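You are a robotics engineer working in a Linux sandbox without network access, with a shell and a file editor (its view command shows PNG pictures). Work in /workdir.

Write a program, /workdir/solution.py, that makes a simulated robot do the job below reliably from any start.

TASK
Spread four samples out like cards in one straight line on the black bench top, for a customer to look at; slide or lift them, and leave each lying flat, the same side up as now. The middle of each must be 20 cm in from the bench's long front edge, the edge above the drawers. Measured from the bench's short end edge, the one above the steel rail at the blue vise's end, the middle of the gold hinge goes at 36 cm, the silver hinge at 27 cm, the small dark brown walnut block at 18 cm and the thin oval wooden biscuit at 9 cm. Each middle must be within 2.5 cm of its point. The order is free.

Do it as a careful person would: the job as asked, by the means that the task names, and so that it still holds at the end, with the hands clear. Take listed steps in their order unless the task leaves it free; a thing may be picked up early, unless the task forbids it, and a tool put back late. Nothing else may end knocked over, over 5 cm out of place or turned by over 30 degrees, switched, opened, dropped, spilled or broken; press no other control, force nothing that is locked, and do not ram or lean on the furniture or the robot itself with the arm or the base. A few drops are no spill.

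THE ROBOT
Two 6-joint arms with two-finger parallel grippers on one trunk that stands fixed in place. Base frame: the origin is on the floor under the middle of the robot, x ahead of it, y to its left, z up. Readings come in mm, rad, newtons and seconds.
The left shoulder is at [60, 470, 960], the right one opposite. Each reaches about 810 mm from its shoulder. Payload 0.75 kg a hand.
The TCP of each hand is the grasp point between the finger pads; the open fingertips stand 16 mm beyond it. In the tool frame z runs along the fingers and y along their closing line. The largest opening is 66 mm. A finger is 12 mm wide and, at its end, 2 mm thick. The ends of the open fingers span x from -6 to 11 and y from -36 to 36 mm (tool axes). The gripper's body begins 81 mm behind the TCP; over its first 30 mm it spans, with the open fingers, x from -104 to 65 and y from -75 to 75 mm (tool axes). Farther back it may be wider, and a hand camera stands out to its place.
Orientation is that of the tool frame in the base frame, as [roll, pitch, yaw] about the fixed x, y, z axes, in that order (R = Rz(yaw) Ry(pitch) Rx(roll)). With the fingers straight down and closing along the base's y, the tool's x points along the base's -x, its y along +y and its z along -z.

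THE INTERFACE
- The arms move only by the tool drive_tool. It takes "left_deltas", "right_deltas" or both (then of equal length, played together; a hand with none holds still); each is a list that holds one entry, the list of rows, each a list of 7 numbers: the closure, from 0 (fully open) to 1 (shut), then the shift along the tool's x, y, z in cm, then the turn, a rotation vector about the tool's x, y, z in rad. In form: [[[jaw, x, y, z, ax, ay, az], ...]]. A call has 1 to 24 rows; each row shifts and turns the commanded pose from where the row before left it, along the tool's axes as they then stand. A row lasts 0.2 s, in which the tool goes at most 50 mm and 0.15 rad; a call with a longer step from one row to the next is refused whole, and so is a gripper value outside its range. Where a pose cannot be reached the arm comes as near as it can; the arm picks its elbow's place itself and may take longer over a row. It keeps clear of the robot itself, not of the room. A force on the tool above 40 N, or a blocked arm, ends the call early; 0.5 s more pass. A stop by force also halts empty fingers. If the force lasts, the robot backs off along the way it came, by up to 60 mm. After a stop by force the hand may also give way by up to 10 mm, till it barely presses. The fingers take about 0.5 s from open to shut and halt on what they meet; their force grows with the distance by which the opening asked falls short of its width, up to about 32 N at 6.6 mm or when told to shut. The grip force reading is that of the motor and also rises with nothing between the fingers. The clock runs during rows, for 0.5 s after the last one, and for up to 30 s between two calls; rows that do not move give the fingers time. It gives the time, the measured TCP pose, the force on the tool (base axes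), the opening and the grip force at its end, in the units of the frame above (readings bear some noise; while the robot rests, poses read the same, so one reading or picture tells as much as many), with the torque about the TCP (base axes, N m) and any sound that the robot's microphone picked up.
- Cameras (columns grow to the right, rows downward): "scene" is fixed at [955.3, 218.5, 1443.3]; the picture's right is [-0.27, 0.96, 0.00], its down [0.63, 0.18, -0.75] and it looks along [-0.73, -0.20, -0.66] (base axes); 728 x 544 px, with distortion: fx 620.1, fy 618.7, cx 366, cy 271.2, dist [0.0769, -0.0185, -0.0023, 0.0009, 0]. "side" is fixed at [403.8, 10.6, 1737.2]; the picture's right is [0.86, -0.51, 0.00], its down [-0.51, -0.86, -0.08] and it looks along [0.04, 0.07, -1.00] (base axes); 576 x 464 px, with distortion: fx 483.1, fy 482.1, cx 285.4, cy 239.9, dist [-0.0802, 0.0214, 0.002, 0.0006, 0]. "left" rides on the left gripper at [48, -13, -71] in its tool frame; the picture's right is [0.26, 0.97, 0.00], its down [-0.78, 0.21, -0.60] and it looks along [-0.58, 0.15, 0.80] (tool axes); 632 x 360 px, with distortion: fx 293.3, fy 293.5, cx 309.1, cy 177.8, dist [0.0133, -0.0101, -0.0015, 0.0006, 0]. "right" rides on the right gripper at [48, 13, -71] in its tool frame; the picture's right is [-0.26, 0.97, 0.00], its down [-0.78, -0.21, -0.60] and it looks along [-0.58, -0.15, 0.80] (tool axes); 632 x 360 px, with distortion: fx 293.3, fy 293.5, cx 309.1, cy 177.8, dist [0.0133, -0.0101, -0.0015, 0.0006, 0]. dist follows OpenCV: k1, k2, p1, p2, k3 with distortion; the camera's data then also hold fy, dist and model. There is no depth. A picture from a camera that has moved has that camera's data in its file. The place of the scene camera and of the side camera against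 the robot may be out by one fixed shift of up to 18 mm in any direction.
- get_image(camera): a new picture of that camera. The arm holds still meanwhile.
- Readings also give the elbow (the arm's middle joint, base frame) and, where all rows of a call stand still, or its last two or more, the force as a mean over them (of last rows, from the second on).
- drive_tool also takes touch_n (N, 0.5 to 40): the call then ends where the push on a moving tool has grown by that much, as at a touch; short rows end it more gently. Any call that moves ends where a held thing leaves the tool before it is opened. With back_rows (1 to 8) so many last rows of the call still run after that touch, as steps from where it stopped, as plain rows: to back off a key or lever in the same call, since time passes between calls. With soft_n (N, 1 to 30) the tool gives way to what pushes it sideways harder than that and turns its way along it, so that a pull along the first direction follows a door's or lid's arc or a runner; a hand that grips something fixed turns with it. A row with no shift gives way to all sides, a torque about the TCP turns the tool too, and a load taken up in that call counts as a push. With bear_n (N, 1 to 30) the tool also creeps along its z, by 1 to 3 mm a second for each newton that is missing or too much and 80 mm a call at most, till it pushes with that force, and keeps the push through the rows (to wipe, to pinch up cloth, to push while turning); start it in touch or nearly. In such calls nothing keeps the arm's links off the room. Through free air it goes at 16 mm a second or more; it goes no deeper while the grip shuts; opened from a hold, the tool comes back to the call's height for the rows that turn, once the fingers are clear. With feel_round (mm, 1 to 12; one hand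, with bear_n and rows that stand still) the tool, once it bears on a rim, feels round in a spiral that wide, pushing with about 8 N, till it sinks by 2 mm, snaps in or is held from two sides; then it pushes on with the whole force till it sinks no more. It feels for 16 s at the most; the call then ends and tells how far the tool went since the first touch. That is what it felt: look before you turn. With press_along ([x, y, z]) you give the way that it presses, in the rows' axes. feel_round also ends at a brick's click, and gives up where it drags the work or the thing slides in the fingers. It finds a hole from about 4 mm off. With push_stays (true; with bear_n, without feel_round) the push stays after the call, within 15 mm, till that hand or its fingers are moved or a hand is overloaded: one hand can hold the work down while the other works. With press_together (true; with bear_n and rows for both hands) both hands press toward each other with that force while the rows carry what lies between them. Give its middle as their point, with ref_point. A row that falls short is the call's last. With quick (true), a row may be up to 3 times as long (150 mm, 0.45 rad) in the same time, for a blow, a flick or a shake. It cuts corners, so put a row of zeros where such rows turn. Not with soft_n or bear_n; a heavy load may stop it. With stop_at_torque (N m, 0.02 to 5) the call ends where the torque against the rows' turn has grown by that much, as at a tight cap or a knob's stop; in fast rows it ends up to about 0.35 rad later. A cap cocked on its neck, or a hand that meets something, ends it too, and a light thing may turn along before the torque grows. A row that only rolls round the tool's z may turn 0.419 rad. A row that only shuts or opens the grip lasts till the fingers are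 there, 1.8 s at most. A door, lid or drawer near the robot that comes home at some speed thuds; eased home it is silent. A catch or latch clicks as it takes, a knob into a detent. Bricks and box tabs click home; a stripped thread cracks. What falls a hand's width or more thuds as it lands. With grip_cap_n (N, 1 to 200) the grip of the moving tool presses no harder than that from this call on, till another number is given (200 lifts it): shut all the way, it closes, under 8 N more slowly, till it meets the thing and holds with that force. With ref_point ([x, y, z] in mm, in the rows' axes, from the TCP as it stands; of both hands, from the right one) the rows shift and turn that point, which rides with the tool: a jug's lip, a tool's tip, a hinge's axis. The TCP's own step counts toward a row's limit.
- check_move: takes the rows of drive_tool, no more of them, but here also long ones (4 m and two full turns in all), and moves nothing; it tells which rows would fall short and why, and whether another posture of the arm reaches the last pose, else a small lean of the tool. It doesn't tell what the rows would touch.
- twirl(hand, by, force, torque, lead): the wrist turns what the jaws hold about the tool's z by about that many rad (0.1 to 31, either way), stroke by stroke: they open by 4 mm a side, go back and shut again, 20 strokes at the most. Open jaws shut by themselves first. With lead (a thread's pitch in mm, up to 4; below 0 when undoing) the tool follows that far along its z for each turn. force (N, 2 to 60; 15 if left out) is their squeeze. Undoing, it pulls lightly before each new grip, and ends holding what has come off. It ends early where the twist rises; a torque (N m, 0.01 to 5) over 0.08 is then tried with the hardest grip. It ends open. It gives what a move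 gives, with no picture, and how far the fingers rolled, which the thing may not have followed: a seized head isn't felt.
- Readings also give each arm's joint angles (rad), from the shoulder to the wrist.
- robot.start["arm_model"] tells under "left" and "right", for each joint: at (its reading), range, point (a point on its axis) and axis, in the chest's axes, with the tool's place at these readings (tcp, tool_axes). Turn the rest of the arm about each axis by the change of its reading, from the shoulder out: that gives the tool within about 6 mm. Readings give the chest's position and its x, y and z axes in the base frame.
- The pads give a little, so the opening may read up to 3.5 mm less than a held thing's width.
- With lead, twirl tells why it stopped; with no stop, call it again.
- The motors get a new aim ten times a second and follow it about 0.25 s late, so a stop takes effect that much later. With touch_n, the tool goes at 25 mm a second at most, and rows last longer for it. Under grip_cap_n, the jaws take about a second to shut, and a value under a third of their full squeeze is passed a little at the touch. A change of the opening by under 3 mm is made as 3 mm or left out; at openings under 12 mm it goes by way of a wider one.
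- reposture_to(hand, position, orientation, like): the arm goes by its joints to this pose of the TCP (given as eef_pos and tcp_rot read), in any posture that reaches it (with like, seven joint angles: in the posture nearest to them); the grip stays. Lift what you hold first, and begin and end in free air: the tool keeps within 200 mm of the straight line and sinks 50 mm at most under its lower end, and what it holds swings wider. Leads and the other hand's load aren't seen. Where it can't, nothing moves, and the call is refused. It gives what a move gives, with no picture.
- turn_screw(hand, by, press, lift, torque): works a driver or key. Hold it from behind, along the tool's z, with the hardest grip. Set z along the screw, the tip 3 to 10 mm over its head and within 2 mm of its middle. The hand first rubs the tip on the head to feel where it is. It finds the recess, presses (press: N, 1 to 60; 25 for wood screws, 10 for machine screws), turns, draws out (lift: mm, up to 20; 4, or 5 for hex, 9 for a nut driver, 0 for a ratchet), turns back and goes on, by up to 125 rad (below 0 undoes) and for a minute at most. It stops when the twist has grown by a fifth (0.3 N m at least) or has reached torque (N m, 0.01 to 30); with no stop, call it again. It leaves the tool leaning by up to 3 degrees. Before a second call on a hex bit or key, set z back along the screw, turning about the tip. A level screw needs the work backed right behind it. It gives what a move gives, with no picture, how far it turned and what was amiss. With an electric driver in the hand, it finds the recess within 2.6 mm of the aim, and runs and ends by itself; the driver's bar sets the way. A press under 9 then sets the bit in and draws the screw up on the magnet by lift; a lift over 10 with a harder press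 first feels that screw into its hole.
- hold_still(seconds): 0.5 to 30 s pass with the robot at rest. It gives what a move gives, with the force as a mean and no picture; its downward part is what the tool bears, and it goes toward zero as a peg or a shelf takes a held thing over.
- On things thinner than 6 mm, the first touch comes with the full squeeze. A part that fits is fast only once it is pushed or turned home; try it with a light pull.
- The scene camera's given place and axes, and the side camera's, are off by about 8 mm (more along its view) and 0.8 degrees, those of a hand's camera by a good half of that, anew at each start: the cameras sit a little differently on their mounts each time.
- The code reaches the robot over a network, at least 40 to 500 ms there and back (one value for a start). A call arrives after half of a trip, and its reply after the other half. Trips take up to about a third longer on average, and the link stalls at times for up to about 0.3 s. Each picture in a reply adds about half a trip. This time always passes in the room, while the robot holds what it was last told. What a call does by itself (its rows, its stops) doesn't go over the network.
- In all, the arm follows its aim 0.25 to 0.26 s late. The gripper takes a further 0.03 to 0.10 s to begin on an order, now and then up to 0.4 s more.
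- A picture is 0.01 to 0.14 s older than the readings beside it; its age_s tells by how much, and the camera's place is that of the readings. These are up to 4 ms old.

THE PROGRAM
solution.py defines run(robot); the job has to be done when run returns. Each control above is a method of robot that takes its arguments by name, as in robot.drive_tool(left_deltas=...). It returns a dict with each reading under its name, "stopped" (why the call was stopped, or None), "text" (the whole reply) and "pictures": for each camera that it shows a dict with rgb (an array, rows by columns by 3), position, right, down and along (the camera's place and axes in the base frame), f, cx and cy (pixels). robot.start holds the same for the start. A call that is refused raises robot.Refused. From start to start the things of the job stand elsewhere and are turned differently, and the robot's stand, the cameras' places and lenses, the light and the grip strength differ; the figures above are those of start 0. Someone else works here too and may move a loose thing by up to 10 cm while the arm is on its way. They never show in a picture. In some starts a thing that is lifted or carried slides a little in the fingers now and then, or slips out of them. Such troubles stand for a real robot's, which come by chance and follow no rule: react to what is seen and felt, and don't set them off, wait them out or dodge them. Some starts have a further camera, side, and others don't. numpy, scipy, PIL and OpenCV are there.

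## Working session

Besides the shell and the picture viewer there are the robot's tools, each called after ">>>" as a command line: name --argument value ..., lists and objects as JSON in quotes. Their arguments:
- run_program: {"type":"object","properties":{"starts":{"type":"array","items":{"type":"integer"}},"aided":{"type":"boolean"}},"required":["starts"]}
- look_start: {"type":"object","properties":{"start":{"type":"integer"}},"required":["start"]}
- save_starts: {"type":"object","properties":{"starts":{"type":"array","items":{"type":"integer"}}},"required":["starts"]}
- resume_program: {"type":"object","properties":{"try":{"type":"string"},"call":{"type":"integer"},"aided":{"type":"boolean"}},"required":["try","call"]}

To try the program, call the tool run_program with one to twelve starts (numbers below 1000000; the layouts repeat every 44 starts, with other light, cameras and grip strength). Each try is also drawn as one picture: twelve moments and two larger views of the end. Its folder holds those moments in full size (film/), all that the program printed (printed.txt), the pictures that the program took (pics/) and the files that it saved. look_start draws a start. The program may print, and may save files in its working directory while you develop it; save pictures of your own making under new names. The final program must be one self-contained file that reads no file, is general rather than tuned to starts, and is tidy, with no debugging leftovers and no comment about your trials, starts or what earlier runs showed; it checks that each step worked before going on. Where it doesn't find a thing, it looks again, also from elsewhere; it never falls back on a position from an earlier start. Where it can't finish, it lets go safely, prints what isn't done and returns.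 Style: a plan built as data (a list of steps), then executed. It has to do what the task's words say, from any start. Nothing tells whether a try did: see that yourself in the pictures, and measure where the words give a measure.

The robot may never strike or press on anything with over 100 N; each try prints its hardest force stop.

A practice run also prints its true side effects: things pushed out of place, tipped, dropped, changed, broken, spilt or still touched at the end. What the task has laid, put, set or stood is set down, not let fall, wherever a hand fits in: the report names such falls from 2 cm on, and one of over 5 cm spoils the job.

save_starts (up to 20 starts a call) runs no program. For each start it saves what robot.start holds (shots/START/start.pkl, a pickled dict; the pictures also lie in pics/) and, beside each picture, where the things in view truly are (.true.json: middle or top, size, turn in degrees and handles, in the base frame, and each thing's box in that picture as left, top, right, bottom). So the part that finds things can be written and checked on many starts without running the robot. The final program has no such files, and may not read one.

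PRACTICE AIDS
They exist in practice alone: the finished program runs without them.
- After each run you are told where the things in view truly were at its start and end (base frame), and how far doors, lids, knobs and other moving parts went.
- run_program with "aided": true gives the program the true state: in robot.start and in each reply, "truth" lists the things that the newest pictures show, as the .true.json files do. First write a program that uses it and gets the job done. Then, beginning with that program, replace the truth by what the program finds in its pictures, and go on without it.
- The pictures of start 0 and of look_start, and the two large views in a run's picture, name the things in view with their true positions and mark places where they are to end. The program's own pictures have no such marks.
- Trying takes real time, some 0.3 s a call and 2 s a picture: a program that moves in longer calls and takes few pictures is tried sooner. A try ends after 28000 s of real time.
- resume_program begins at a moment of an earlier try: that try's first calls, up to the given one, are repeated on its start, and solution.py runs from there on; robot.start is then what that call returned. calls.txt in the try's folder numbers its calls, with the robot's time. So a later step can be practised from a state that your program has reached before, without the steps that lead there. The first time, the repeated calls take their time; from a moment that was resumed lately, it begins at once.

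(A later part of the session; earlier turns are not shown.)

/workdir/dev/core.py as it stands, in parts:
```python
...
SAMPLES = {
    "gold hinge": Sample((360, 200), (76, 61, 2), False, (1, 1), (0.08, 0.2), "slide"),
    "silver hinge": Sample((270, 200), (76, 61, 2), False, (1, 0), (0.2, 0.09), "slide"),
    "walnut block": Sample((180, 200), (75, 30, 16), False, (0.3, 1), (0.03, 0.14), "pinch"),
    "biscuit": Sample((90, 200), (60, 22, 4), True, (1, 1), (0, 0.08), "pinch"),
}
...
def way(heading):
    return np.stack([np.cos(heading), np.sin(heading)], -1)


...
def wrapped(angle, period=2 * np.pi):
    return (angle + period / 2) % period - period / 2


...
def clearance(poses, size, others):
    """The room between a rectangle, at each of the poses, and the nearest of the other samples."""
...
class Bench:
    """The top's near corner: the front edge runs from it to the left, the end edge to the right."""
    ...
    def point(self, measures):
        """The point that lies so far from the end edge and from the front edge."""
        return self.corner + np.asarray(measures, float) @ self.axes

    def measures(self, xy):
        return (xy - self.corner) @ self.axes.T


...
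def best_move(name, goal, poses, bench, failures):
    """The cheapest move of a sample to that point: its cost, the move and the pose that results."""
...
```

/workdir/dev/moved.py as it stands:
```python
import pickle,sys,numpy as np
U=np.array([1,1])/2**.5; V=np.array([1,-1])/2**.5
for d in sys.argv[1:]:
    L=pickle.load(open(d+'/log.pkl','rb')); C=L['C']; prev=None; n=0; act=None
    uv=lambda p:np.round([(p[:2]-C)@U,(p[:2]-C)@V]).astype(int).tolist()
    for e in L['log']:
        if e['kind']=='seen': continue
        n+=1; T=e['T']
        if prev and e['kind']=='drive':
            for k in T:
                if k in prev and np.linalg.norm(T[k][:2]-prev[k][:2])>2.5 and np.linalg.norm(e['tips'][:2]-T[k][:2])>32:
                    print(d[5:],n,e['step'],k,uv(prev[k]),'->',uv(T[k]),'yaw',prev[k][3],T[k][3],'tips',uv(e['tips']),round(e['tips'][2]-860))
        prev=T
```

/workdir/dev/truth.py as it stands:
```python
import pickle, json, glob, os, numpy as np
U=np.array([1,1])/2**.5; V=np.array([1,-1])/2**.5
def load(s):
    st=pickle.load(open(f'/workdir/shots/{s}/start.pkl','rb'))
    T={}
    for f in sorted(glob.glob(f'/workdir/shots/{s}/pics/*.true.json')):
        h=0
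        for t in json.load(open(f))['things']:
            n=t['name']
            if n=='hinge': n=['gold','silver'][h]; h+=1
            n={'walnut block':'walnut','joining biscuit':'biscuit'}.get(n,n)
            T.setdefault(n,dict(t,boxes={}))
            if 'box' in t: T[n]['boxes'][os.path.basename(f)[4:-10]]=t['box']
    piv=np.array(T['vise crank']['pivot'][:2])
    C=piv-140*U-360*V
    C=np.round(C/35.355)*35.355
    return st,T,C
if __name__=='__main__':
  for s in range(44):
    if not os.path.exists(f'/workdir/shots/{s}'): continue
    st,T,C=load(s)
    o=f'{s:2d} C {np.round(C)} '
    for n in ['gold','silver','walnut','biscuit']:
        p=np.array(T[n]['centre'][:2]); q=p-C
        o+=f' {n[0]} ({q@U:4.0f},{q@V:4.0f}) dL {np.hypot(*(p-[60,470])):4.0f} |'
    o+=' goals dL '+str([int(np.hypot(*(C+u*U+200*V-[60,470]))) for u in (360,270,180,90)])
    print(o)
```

View /workdir/start0/pics/000_side.png

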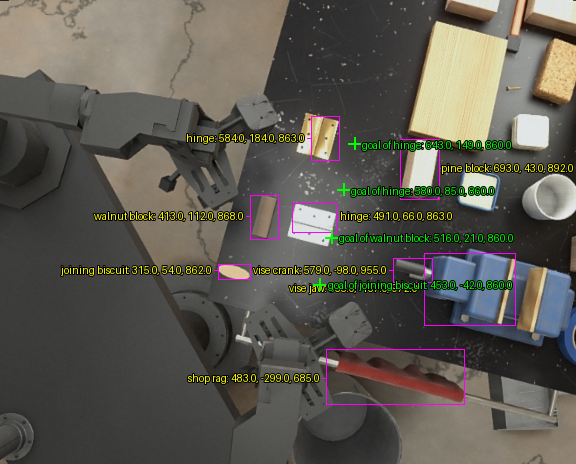

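```bash
cd /workdir && python dev/moved.py runs/009* runs/01[01]* 2>&1 | head -40; cat runs/011_start35/trace.txt | head -150
```

```text
009_start1 152 carry biscuit [93, 196] -> [99, 184] yaw -50.0 -63.0 tips [93, 217] 4
010_start19 20 touch_down silver hinge [247, 63] -> [193, 85] yaw 45.0 19.0 tips [230, 24] 37
010_start19 24 drag silver hinge [194, 87] -> [217, 224] yaw 19.0 18.0 tips [249, 201] 4
010_start34 106 set_down biscuit [104, 196] -> [95, 150] yaw -44.0 -25.0 tips [97, 209] 2
010_start35 20 touch_down gold hinge [337, 101] -> [331, 161] yaw -45.0 -50.0 tips [324, 46] 36
010_start35 21 touch_down gold hinge [331, 161] -> [329, 177] yaw -50.0 -50.0 tips [335, 79] 21
010_start35 25 drag gold hinge [329, 177] -> [327, 208] yaw -50.0 -75.0 tips [361, 179] 2
010_start35 198 drag gold hinge [334, 200] -> [344, 199] yaw -72.0 -70.0 tips [248, 196] 4
010_start35 199 withdraw gold hinge [344, 199] -> [348, 199] yaw -70.0 -69.0 tips [252, 195] 5
010_start6 38 touch_down walnut block [172, 74] -> [115, 86] yaw -45.0 -45.0 tips [235, 55] 51
010_start6 39 touch_down walnut block [115, 86] -> [99, 90] yaw -45.0 -45.0 tips [231, 97] 19
010_start9 39 touch_down silver hinge [248, 70] -> [340, 94] yaw 45.0 31.0 tips [227, 67] 21
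011_start47 20 hover walnut block [234, 20] -> [264, 27] yaw -45.0 -45.0 tips [166, 29] 38
011_start49 20 hover gold hinge [343, 133] -> [315, 184] yaw -45.0 -69.0 tips [326, 89] 34
011_start49 21 hover gold hinge [315, 184] -> [312, 190] yaw -69.0 -70.0 tips [339, 120] 21
011_start9 55 hover walnut block [139, 81] -> [113, 124] yaw -45.0 -40.0 tips [102, 74] 36
survey
  #1 t4 l d(-529,147,58) tip(259.0,171.5,229.9) hd -44.8 ln 1.2 lvl 1.0 F 16 gap 65.9 gf 0.1
  #2 t6 r d(50,45,17) tip(329.0,-138.9,212.9) hd 54.8 ln 3.0 lvl 0.5 F 7 gap 65.9 gf 0.0
  #5 t9 l d(207,50,-32) tip(427.5,299.3,199.0) hd -55.3 ln 14.7 lvl -0.2 F 7 gap 65.9 gf 0.0
  #6 t10 r d(30,-136,19) tip(241.1,-32.1,250.1) hd 45.3 ln 2.1 lvl -0.3 F 33 gap 65.9 gf 0.1
  #9 t12 l d(-75,-74,35) tip(327.5,307.1,222.9) hd -48.3 ln 7.5 lvl -0.4 F 14 gap 65.9 gf 0.1
  #10 t14 r d(-114,111,-8) tip(239.7,-186.7,238.2) hd 45.0 ln 4.1 lvl -0.4 F 19 gap 65.9 gf 0.0
 SEEN[siscririleleleri] b(48,66,-45)e(1,-2) s(222,72,-45)e(-1,-2) g(336,100,45)e(-1,-1) w(112,182,45)e(0,-4)
view gold hinge left hd -34 ln 41 turn 0 path [[360.0, 200.0]]
  #15 t26 l d(27,186,-63) tip(313.4,-28.4,99.1) hd -37.8 ln 43.5 lvl 1.8 F 6 gap 65.9 gf 0.2
confirm gold hinge
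 SEEN[leriscsi] b(48,66,-45)e(1,-2) g(336,100,45)e(-1,-1) s(222,72,-45)e(-1,-2) w(112,184,45)e(0,-2)
hover gold hinge
  #20 t30 l d(39,72,-53) tip(322.2,48.1,35.6) hd -33.5 ln 43.1 lvl 0.4 F 14 gap 0.0 gf 21.3 | T(337.2,101.2,3,-45)
  #21 t31 l d(14,35,-16) tip(332.9,83.7,20.7) hd -33.6 ln 43.3 lvl -0.2 F 16 gap 0.0 gf 21.6 | T(337.2,101.2,3,-45)
reconfirm gold hinge
 SEEN[leriscsi] b(48,66,-45)e(1,-2) g(336,100,45)e(-1,-1) s(222,72,-45)e(-1,-2) w(112,182,45)e(0,-4)
touch_down gold hinge
  #26 t35 l d(-0,-3,-19) tip(329.1,83.6,4.6) hd -33.5 ln 41.5 lvl -0.1 F 9 gap 0.0 gf 20.9 | T(337.2,101.2,3,-45)
  #27 t37 l d(0,0,0) B tip(330.7,86.5,4.8) hd -33.5 ln 42.4 lvl -0.2 F 11 gap 0.0 gf 21.8 | T(337.2,104.0,3,-45)
drag gold hinge
  #28 t40 l d(22,97,-0) B tip(354.1,183.4,4.7) hd -33.2 ln 42.6 lvl -0.1 F 22 gap 0.0 gf 21.5 | T(364.3,200.9,3,-43)
withdraw gold hinge
  #29 t41 l d(0,2,43) tip(354.0,183.8,5.4) hd -33.1 ln 42.7 lvl -0.3 F 18 gap 0.0 gf 21.5 | T(364.3,200.9,3,-43)
  #30 t42 l d(0,2,43) tip(354.2,188.3,41.6) hd -33.7 ln 45.2 lvl -0.3 F 15 gap 0.0 gf 21.3 | T(364.3,200.9,3,-43)
  #31 t43 l d(0,0,10) tip(354.3,189.6,50.1) hd -33.7 ln 45.9 lvl -0.5 F 8 gap 0.0 gf 21.5 | T(364.3,200.9,3,-43)
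  #32 t44 l d(-19,-107,46) tip(334.2,85.4,109.0) hd -33.4 ln 42.8 lvl 0.5 F 18 gap 65.9 gf 0.0 | T(364.3,200.9,3,-43)
check gold hinge
 SEEN[leriscsi] b(48,66,-45)e(1,-2) g(364,198,45)e(-0,-3) s(222,72,-45)e(-1,-2) w(112,182,45)e(0,-4)
view silver hinge left hd -44 ln 41 turn 0 path [[270.0, 200.0]]
  #37 t49 l d(-100,-151,-15) tip(223.8,-55.0,98.7) hd -43.6 ln 39.5 lvl -0.7 F 14 gap 65.9 gf 0.1
confirm silver hinge
 SEEN[leriscsi] b(48,66,-45)e(1,-2) s(222,72,-45)e(-1,-2) w(112,182,45)e(0,-4) g(364,198,45)e(-0,-3)
hover silver hinge
  #42 t53 l d(-14,91,-53) tip(211.3,27.5,50.7) hd -45.1 ln 43.6 lvl -0.0 F 14 gap 0.0 gf 22.3 | T(222.6,74.4,3,45)
  #43 t54 l d(-6,44,-31) tip(206.4,71.4,19.7) hd -44.2 ln 43.4 lvl 0.0 F 15 gap 0.0 gf 22.6 | T(222.6,74.4,3,45)
reconfirm silver hinge
 SEEN[leriscsi] b(48,66,-45)e(1,-2) w(112,182,45)e(0,-4) g(364,198,45)e(-0,-3) s(222,74,-45)e(-1,-0)
touch_down silver hinge
  #48 t58 l d(0,-3,-18) tip(197.9,69.7,4.9) hd -44.6 ln 42.3 lvl 0.2 F 13 gap 0.0 gf 22.4 | T(222.6,74.4,3,45)
  #49 t60 l d(0,0,0) B tip(197.6,72.4,4.5) hd -44.8 ln 43.0 lvl 0.2 F 14 gap 0.0 gf 23.0 | T(221.9,76.5,3,45)
drag silver hinge
  #50 t64 l d(48,125,-0) B tip(241.8,198.1,6.3) hd -44.9 ln 43.4 lvl -0.0 F 22 gap 0.0 gf 23.0 | T(267.8,200.7,3,47)
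withdraw silver hinge
  #51 t65 l d(0,2,42) tip(242.2,198.7,7.1) hd -45.0 ln 43.3 lvl -0.1 F 18 gap 0.0 gf 23.1 | T(268.6,201.4,3,47)
  #52 t66 l d(0,2,41) tip(242.5,202.5,38.2) hd -45.4 ln 45.7 lvl -0.5 F 10 gap 0.0 gf 23.3 | T(268.6,201.4,3,47)
  #53 t67 l d(0,0,10) tip(243.6,203.9,48.3) hd -45.1 ln 46.4 lvl -0.6 F 10 gap 0.0 gf 23.3 | T(268.6,201.4,3,47)
  #54 t68 l d(24,-124,49) tip(268.1,84.0,109.9) hd -44.4 ln 43.0 lvl 0.5 F 19 gap 65.9 gf 0.1 | T(268.6,201.4,3,47)
check silver hinge
 SEEN[leriscsi] b(48,66,-45)e(1,-2) g(364,198,45)e(-0,-3) s(268,200,-45)e(-1,-1) w(112,182,45)e(0,-4)
view walnut block right hd 45 ln 35 turn -22 path [[180.0, 200.0]]
  #59 t73 l d(32,-205,196) tip(292.9,-187.8,241.1) hd -44.2 ln 8.7 lvl 3.0 F 7 gap 65.9 gf 0.1
  #60 t75 r d(156,89,-101) tip(12.4,178.2,100.4) hd 43.8 ln 35.6 lvl 1.8 F 6 gap 65.9 gf 0.0
confirm walnut block
 SEEN[leriscsi] b(48,66,-45)e(1,-2) w(112,182,45)e(0,-4) s(268,200,-45)e(-1,-1) g(364,198,45)e(-0,-3)
hover walnut block
  #65 t79 r d(71,-4,-47) tip(79.1,183.2,44.7) hd 45.0 ln 37.9 lvl -0.1 F 16 gap 54.0 gf 0.0 | T(111.6,186.1,8,-45)
  #66 t80 r d(35,-1,-12) tip(115.2,183.9,32.4) hd 44.9 ln 38.3 lvl -0.0 F 18 gap 54.0 gf 0.1 | T(111.6,186.1,8,-45)
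reconfirm walnut block
 SEEN[leriscsi] b(48,66,-45)e(1,-2) s(268,200,-45)e(-1,-1) g(362,198,45)e(-2,-3)
touch_down walnut block
  #71 t84 r d(-5,-0,-34) tip(112.1,186.3,2.5) hd 44.6 ln 35.3 lvl -0.2 F 13 gap 54.0 gf 0.1 | T(111.6,186.1,8,-45)
  #72 t86 r d(0,0,0) B tip(114.0,186.4,1.2) hd 44.6 ln 35.6 lvl -0.3 F 17 gap 54.0 gf 0.0 | T(111.6,186.1,8,-45)
grip walnut block
  #73 t90 r d(0,0,0) tip(115.3,181.9,1.2) hd 45.0 ln 36.0 lvl 0.2 F 13 gap 29.2 gf 17.6 | T(111.6,184.7,8,-45)
carry walnut block
  #74 t90 r d(1,0,10) tip(115.3,183.4,1.2) hd 44.5 ln 35.9 lvl -0.1 F 2 gap 29.2 gf 17.9 | T(112.3,186.8,8,-45)
  #75 t92 r d(1,0,10) tip(115.2,185.1,1.2) hd 44.7 ln 36.0 lvl -0.2 F 7 gap 29.2 gf 17.4 | T(112.3,188.2,8,-45)
  #76 t92 r d(1,0,10) tip(115.5,185.9,3.2) hd 45.0 ln 36.1 lvl -0.2 F 15 gap 29.2 gf 18.0 | T(113.0,188.9,10,-45)
  #77 t94 r d(1,0,10) tip(116.5,186.2,13.4) hd 44.7 ln 37.1 lvl -0.3 F 17 gap 29.2 gf 18.5 | T(113.8,189.6,20,-45)
  #78 t95 r d(16,5,-13) tip(133.3,191.4,20.7) hd 39.3 ln 37.0 lvl 0.2 F 19 gap 29.2 gf 17.9 | T(130.7,193.9,27,-50)
  #79 t96 r d(17,3,-11) tip(149.2,192.2,10.4) hd 33.6 ln 35.8 lvl 0.3 F 20 gap 29.2 gf 17.9 | T(145.6,194.6,16,-56)
  #80 t97 r d(16,6,-0) tip(166.6,196.9,10.6) hd 28.3 ln 35.6 lvl 0.1 F 21 gap 29.2 gf 17.7 | T(162.5,198.8,16,-61)
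  #81 t98 r d(15,4,-0) tip(181.5,200.4,9.7) hd 22.7 ln 35.1 lvl 0.4 F 23 gap 29.2 gf 17.4 | T(177.4,200.9,15,-67)
set_down walnut block
  #82 t99 r d(-1,0,-8) tip(181.8,200.2,4.1) hd 22.5 ln 34.9 lvl -0.2 F 11 gap 29.2 gf 18.0 | T(177.4,200.9,9,-67)
  #83 t101 r d(0,0,0) B tip(185.1,200.2,2.8) hd 22.6 ln 35.8 lvl -0.0 F 10 gap 29.2 gf 18.5 | T(180.9,201.6,8,-67)
  #84 t103 r d(0,0,0) tip(185.1,199.0,3.2) hd 22.8 ln 35.7 lvl 0.1 F 8 gap 54.0 gf 0.0 | T(180.9,201.6,8,-67)
withdraw walnut block
  #85 t105 r d(2,-0,45) tip(185.8,198.7,14.6) hd 22.6 ln 36.6 lvl 0.9 F 26 gap 54.0 gf 0.0 | T(180.9,201.6,8,-67)
  #86 t106 r d(2,-0,33) tip(188.6,198.6,44.1) hd 22.6 ln 38.9 lvl 1.8 F 13 gap 54.0 gf 0.0 | T(180.9,201.6,8,-67)
  #87 t107 r d(0,-0,10) tip(189.7,198.5,55.3) hd 22.7 ln 39.9 lvl 2.3 F 15 gap 54.0 gf 0.1 | T(180.9,201.6,8,-67)
  #88 t108 r d(-98,-37,40) tip(93.4,164.4,100.0) hd 22.5 ln 36.2 lvl 0.5 F 19 gap 65.9 gf 0.0 | T(180.9,201.6,8,-67)
check walnut block
 SEEN[leriscsi] b(48,66,-45)e(1,-2) s(268,200,-45)e(-1,-1) g(364,198,45)e(-0,-3) w(180,198,25)e(-1,-4)
view biscuit right hd 127 ln 35 turn -105 path [[90.0, 200.0]]
  #93 t114 r d(-26,41,-7) tip(29.3,160.8,105.5) hd 126.5 ln 40.1 lvl 0.1 F 20 gap 65.9 gf 0.1
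confirm biscuit
 SEEN[leriscsi] b(46,66,-45)e(-1,-2) s(268,200,-45)e(-1,-1) g(362,198,45)e(-2,-3) w(180,198,25)e(-1,-4)
hover biscuit
  #98 t119 r d(8,-57,-71) tip(48.9,96.2,53.4) hd 127.3 ln 35.1 lvl -3.0 F 7 gap 45.1 gf 0.0 | T(47.3,68.0,2,-45)
  #99 t120 r d(0,-27,-33) tip(49.6,70.7,21.1) hd 127.2 ln 35.2 lvl -2.5 F 8 gap 45.1 gf 0.0 | T(47.3,68.0,2,-45)
reconfirm biscuit
 SEEN[lescsi] s(268,200,-45)e(-1,-1) b(46,64,-50)e(-1,-4) g(362,198,45)e(-2,-3) w(180,198,25)e(-1,-4)
touch_down biscuit
  #104 t124 r d(-4,-0,-21) tip(45.7,69.8,1.7) hd 127.2 ln 35.2 lvl -0.4 F 13 gap 44.8 gf 0.0 | T(47.3,68.0,2,-45)
  #105 t126 r d(0,0,0) B tip(46.0,69.9,1.6) hd 127.2 ln 35.2 lvl -0.4 F 13 gap 44.3 gf 0.1 | T(47.3,68.0,2,-45)
grip biscuit
  #106 t129 r d(0,0,0) tip(47.6,70.1,1.4) hd 126.7 ln 35.3 lvl -0.5 F 11 gap 21.3 gf 17.7 | T(49.4,65.9,2,-56)
carry biscuit
  #107 t130 r d(1,0,10) tip(47.0,69.9,1.5) hd 126.9 ln 35.3 lvl -0.4 F 14 gap 21.3 gf 17.9 | T(48.7,65.2,2,-56)
  #108 t131 r d(1,0,10) tip(46.5,69.9,1.8) hd 126.8 ln 35.1 lvl -0.3 F 11 gap 21.3 gf 17.9 | T(48.7,65.2,2,-56)
  #109 t132 r d(1,0,10) tip(47.5,68.9,7.7) hd 127.1 ln 35.2 lvl -1.1 F 21 gap 21.3 gf 17.7 | T(49.4,64.5,8,-56)
  #110 t133 r d(1,15,-6) tip(50.3,82.4,2.2) hd 116.1 ln 35.1 lvl 0.7 F 21 gap 21.3 gf 17.9 | T(53.6,78.6,2,-67)
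  #111 t134 r d(3,16,9) tip(57.0,97.2,10.8) hd 103.8 ln 35.3 lvl -0.4 F 21 gap 21.3 gf 17.9 | T(62.1,95.6,10,-79)
  #112 t135 r d(0,15,-0) tip(60.4,112.3,11.2) hd 91.7 ln 35.7 lvl -0.2 F 20 gap 21.3 gf 18.1 | T(66.4,112.5,10,-91)
  #113 t136 r d(1,15,-1) tip(64.3,128.5,10.5) hd 80.0 ln 35.6 lvl 0.2 F 19 gap 21.3 gf 18.1 | T(70.6,130.9,8,-103)
  #114 t137 r d(1,13,0) tip(67.3,141.3,10.2) hd 68.4 ln 35.1 lvl 0.1 F 20 gap 21.3 gf 18.3 | T(73.4,146.5,6,-115)
  #115 t138 r d(2,14,0) tip(71.6,155.3,10.9) hd 56.8 ln 35.1 lvl 0.0 F 20 gap 21.3 gf 17.9 | T(77.0,162.7,5,-126)
  #116 t139 r d(2,14,-0) tip(73.3,169.5,11.7) hd 45.2 ln 35.3 lvl 0.2 F 5 gap 21.3 gf 17.8 | T(77.7,179.0,5,-138)
  #117 t140 r d(5,14,-1) tip(81.6,182.8,23.5) hd 33.8 ln 37.1 lvl 0.8 F 16 gap 21.3 gf 18.1 | T(84.8,194.6,16,-149)
  #118 t141 r d(2,15,-13) tip(86.0,197.1,11.5) hd 22.2 ln 35.3 lvl 0.7 F 16 gap 21.3 gf 18.0 | T(87.6,210.1,3,-161)
set_down biscuit
  #119 t142 r d(-2,0,-10) tip(87.9,197.4,10.8) hd 22.1 ln 35.3 lvl 0.8 F 18 gap 21.3 gf 17.7 | T(89.0,210.1,2,-161)
  #120 t143 r d(-1,0,-9) tip(89.9,197.1,10.8) hd 21.9 ln 35.5 lvl 0.7 F 21 gap 21.3 gf 18.4 | T(90.4,210.1,2,-161)
  #121 t144 r d(-1,0,-9) tip(92.1,197.1,10.7) hd 22.0 ln 35.5 lvl 0.7 F 29 gap 21.3 gf 17.8 | T(92.5,209.4,2,-161)
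  #122 t147 r d(0,0,0) B tip(90.6,196.4,10.8) hd 22.0 ln 34.5 lvl 0.5 F 12 gap 21.3 gf 17.9 | T(92.5,209.4,2,-161)
  #123 t149 r d(0,0,0) tip(90.5,199.3,11.4) hd 21.7 ln 34.5 lvl 0.4 F 1 gap 46.2 gf 0.1 | T(92.5,209.4,2,-161)
withdraw biscuit
  #124 t150 r d(2,-0,37) tip(87.1,196.6,15.6) hd 22.0 ln 34.6 lvl 0.4 F 20 gap 46.4 gf 0.0 | T(92.5,209.4,2,-161)
  #125 t151 r d(2,-0,33) tip(90.9,196.4,46.8) hd 22.1 ln 37.7 lvl 1.7 F 17 gap 46.4 gf 0.1 | T(92.5,209.4,2,-161)
  #126 t152 r d(-90,-36,46) tip(2.4,161.7,97.9) hd 22.0 ln 35.9 lvl 0.4 F 16 gap 65.9 gf 0.0 | T(92.5,209.4,2,-161)
check biscuit
 SEEN[leriscsi] b(94,208,20)e(1,-1) s(268,200,-45)e(-1,-1) g(362,198,45)e(-2,-3) w(182,198,25)e(1,-4)
SETBACK check the biscuit does not lie as expected (9 mm off)
view biscuit right hd 12 ln 35 turn 7 path [[90.0, 200.0]]
  #131 t156 r d(16,-11,4) tip(3.7,154.1,98.5) hd 12.1 ln 35.5 lvl 0.4 F 16 gap 65.9 gf 0.1
confirm biscuit
 SEEN[leriscsi] b(94,208,20)e(1,-1) s(266,200,-45)e(-3,-1) g(362,198,45)e(-2,-3) w(180,198,20)e(-1,-4)
hover biscuit
  #136 t160 r d(65,36,-53) tip(68.0,190.0,44.2) hd 11.5 ln 36.5 lvl 1.0 F 12 gap 45.1 gf 0.1 | T(92.5,209.4,2,-161)
  #137 t162 r d(27,16,-24) tip(93.4,204.5,19.9) hd 12.0 ln 36.5 lvl 1.4 F 17 gap 45.1 gf 0.1 | T(92.5,209.4,2,-161)
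reconfirm biscuit
 SEEN[leriscsi] s(266,200,-45)e(-3,-1) g(362,198,45)e(-2,-3) w(180,198,25)e(-1,-4) b(94,208,20)e(1,-1)
touch_down biscuit
  #142 t165 r d(-3,0,-22) tip(92.6,206.7,1.5) hd 11.8 ln 35.5 lvl 0.2 F 15 gap 45.1 gf 0.1 | T(92.5,209.4,2,-161)
  #143 t168 r d(0,0,0) B tip(94.0,206.4,0.8) hd 11.8 ln 35.9 lvl 0.1 F 15 gap 45.6 gf 1.8 | T(92.5,209.4,2,-161)
grip biscuit
  #144 t171 r d(0,0,0) tip(94.9,206.8,0.6) hd 12.0 ln 36.0 lvl 0.1 F 9 gap 21.9 gf 17.9 | T(93.2,208.7,2,-161)
carry biscuit
  #145 t172 r d(1,-0,10) tip(95.0,206.8,0.7) hd 12.1 ln 36.0 lvl 0.2 F 7 gap 21.9 gf 17.1 | T(93.2,208.7,2,-161)
  #146 t173 r d(1,-0,10) tip(94.9,206.7,0.7) hd 11.9 ln 36.0 lvl 0.2 F 15 gap 21.9 gf 17.7 | T(93.2,208.7,2,-161)
  #147 t174 r d(1,-0,10) tip(95.3,206.1,5.3) hd 11.9 ln 36.3 lvl 0.7 F 14 gap 21.9 gf 17.2 | T(94.0,208.0,7,-161)
  #148 t174 r d(-4,-3,-4) tip(93.9,202.5,3.3) hd 15.4 ln 35.5 lvl 0.3 F 21 gap 21.9 gf 17.6 | T(92.5,203.8,5,-158)
  #149 t175 r d(-5,-4,6) tip(89.6,198.5,10.2) hd 19.6 ln 35.8 lvl 0.8 F 19 gap 21.9 gf 18.3 | T(88.3,200.9,12,-153)
set_down biscuit
  #150 t176 r d(-1,0,-9) tip(87.8,198.5,9.1) hd 19.6 ln 35.8 lvl 0.9 F 12 gap 21.9 gf 17.4 | T(86.2,200.2,11,-153)
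  #151 t177 r d(-1,0,-8) tip(87.7,198.4,8.9) hd 19.8 ln 35.6 lvl 0.8 F 5 gap 21.9 gf 17.3 | T(86.2,200.2,11,-153)
  #152 t178 r d(-1,0,-8) tip(86.7,198.4,4.5) hd 19.8 ln 35.3 lvl 0.6 F 5 gap 21.9 gf 17.4 | T(85.5,200.9,7,-153)
  #153 t181 r d(0,0,0) B tip(89.3,199.2,0.1) hd 19.9 ln 36.0 lvl 0.7 F 10 gap 21.9 gf 17.5 | T(88.3,200.9,2,-153)
```

```bash
cd /workdir && cp dev/core.py dev/core_v3.py && cat > dev/t9.py <<'E'
import sys,time,types; sys.path.insert(0,'/workdir/dev')
from core import *
import truth,pickle,os
N={'gold hinge':'gold','silver hinge':'silver','biscuit':'biscuit','walnut block':'walnut'}
def layouts():
    if os.path.exists('/workdir/dev/layouts.pkl'): return pickle.load(open('/workdir/dev/layouts.pkl','rb'))
    L=[]
    for s in range(40):
        st,T,C=truth.load(s); poses={}
        for n,k in N.items():
            y=np.radians(T[k]['yaw']); p=np.array(T[k]['centre'][:2])
            if 'hinge' in n: p=p-13.5*way(y)
            poses[n]=np.r_[p,y+(0 if k=='biscuit' else np.pi/2)]
        L.append((C,poses))
    pickle.dump(L,open('/workdir/dev/layouts.pkl','wb')); return L
def bench(C):
    B=Bench.__new__(Bench); B.corner=C; B.heading=np.pi/4; B.axes=way(np.array([np.pi/4,-np.pi/4])); return B
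if __name__=='__main__':
  rng=np.random.default_rng(0); R={n:[] for n in N}
  for s,(C,poses) in enumerate(layouts()):
    B=bench(C)
    for n in N:
        k=0
        while k<12:
            q=poses[n]+np.r_[rng.uniform(30,100)*way(rng.uniform(0,6.283)),rng.uniform(-.5,.5)]
            m=B.measures(q[:2]); others={o:poses[o] for o in poses if o!=n}
            if min(m)<20 or m[1]>270 or clearance(q,SAMPLES[n].size,others)<5: continue
            k+=1
            c=best_move(n,B.point(SAMPLES[n].goal),{n:q},B,Counter())[0]
            R[n].append((c,s,*m,np.degrees(wrapped(q[2],np.pi))))
  for n,r in R.items():
    r=np.array(r); print(n,'inf %.3f >100 %.3f >40 %.3f'%(np.isinf(r[:,0]).mean(),(r[:,0]>100).mean(),(r[:,0]>40).mean()),np.round(np.percentile(r[np.isfinite(r[:,0]),0],[50,90,99])))
    for x in r[np.argsort(-r[:,0])[[0,2,4,8,12,20]]]: print('   ',np.round(x))
E
OMP_NUM_THREADS=1 python dev/t9.py
```

```text
gold hinge inf 0.015 >100 0.015 >40 0.017 [ 2.  9. 20.]
    [ inf   4. 332. 203.  23.]
    [ inf  34. 435. 189.  61.]
    [ inf  10. 370. 224.  33.]
    [ 31.   3. 326. 238.  20.]
    [ 20.  23. 404. 191.  40.]
    [ 13.  20. 321. 202.  18.]
silver hinge inf 0.000 >100 0.000 >40 0.000 [ 2.  9. 13.]
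    [ 22.  10. 163. 242. -18.]
    [ 16.  23. 232. 205. -50.]
    [ 13.  23. 252. 201. -62.]
    [ 11.  23. 278. 104. -42.]
    [ 11.  35. 126.  83. -34.]
    [ 11.   6. 219. 156. -24.]
biscuit inf 0.000 >100 0.002 >40 0.008 [ 3.  9. 38.]
    [113.   4.  51. 220. -68.]
    [ 47.  29.  44. 269. -34.]
    [ 40.  37.  84. 261. -33.]
    [ 19.   4.  52. 195. -72.]
    [ 14.  35. 146.  59. -42.]
    [ 12.   2.  71. 135. -57.]
walnut block inf 0.023 >100 0.037 >40 0.065 [  6.  14. 166.]
    [ inf  34. 157. 170.  46.]
    [ inf  34. 121. 203.  40.]
    [ inf  34.  60. 188.  30.]
    [ inf  20. 105. 182.  42.]
    [301.  39.  98. 257.  72.]
    [ 75.  29. 119. 257.  26.]
```

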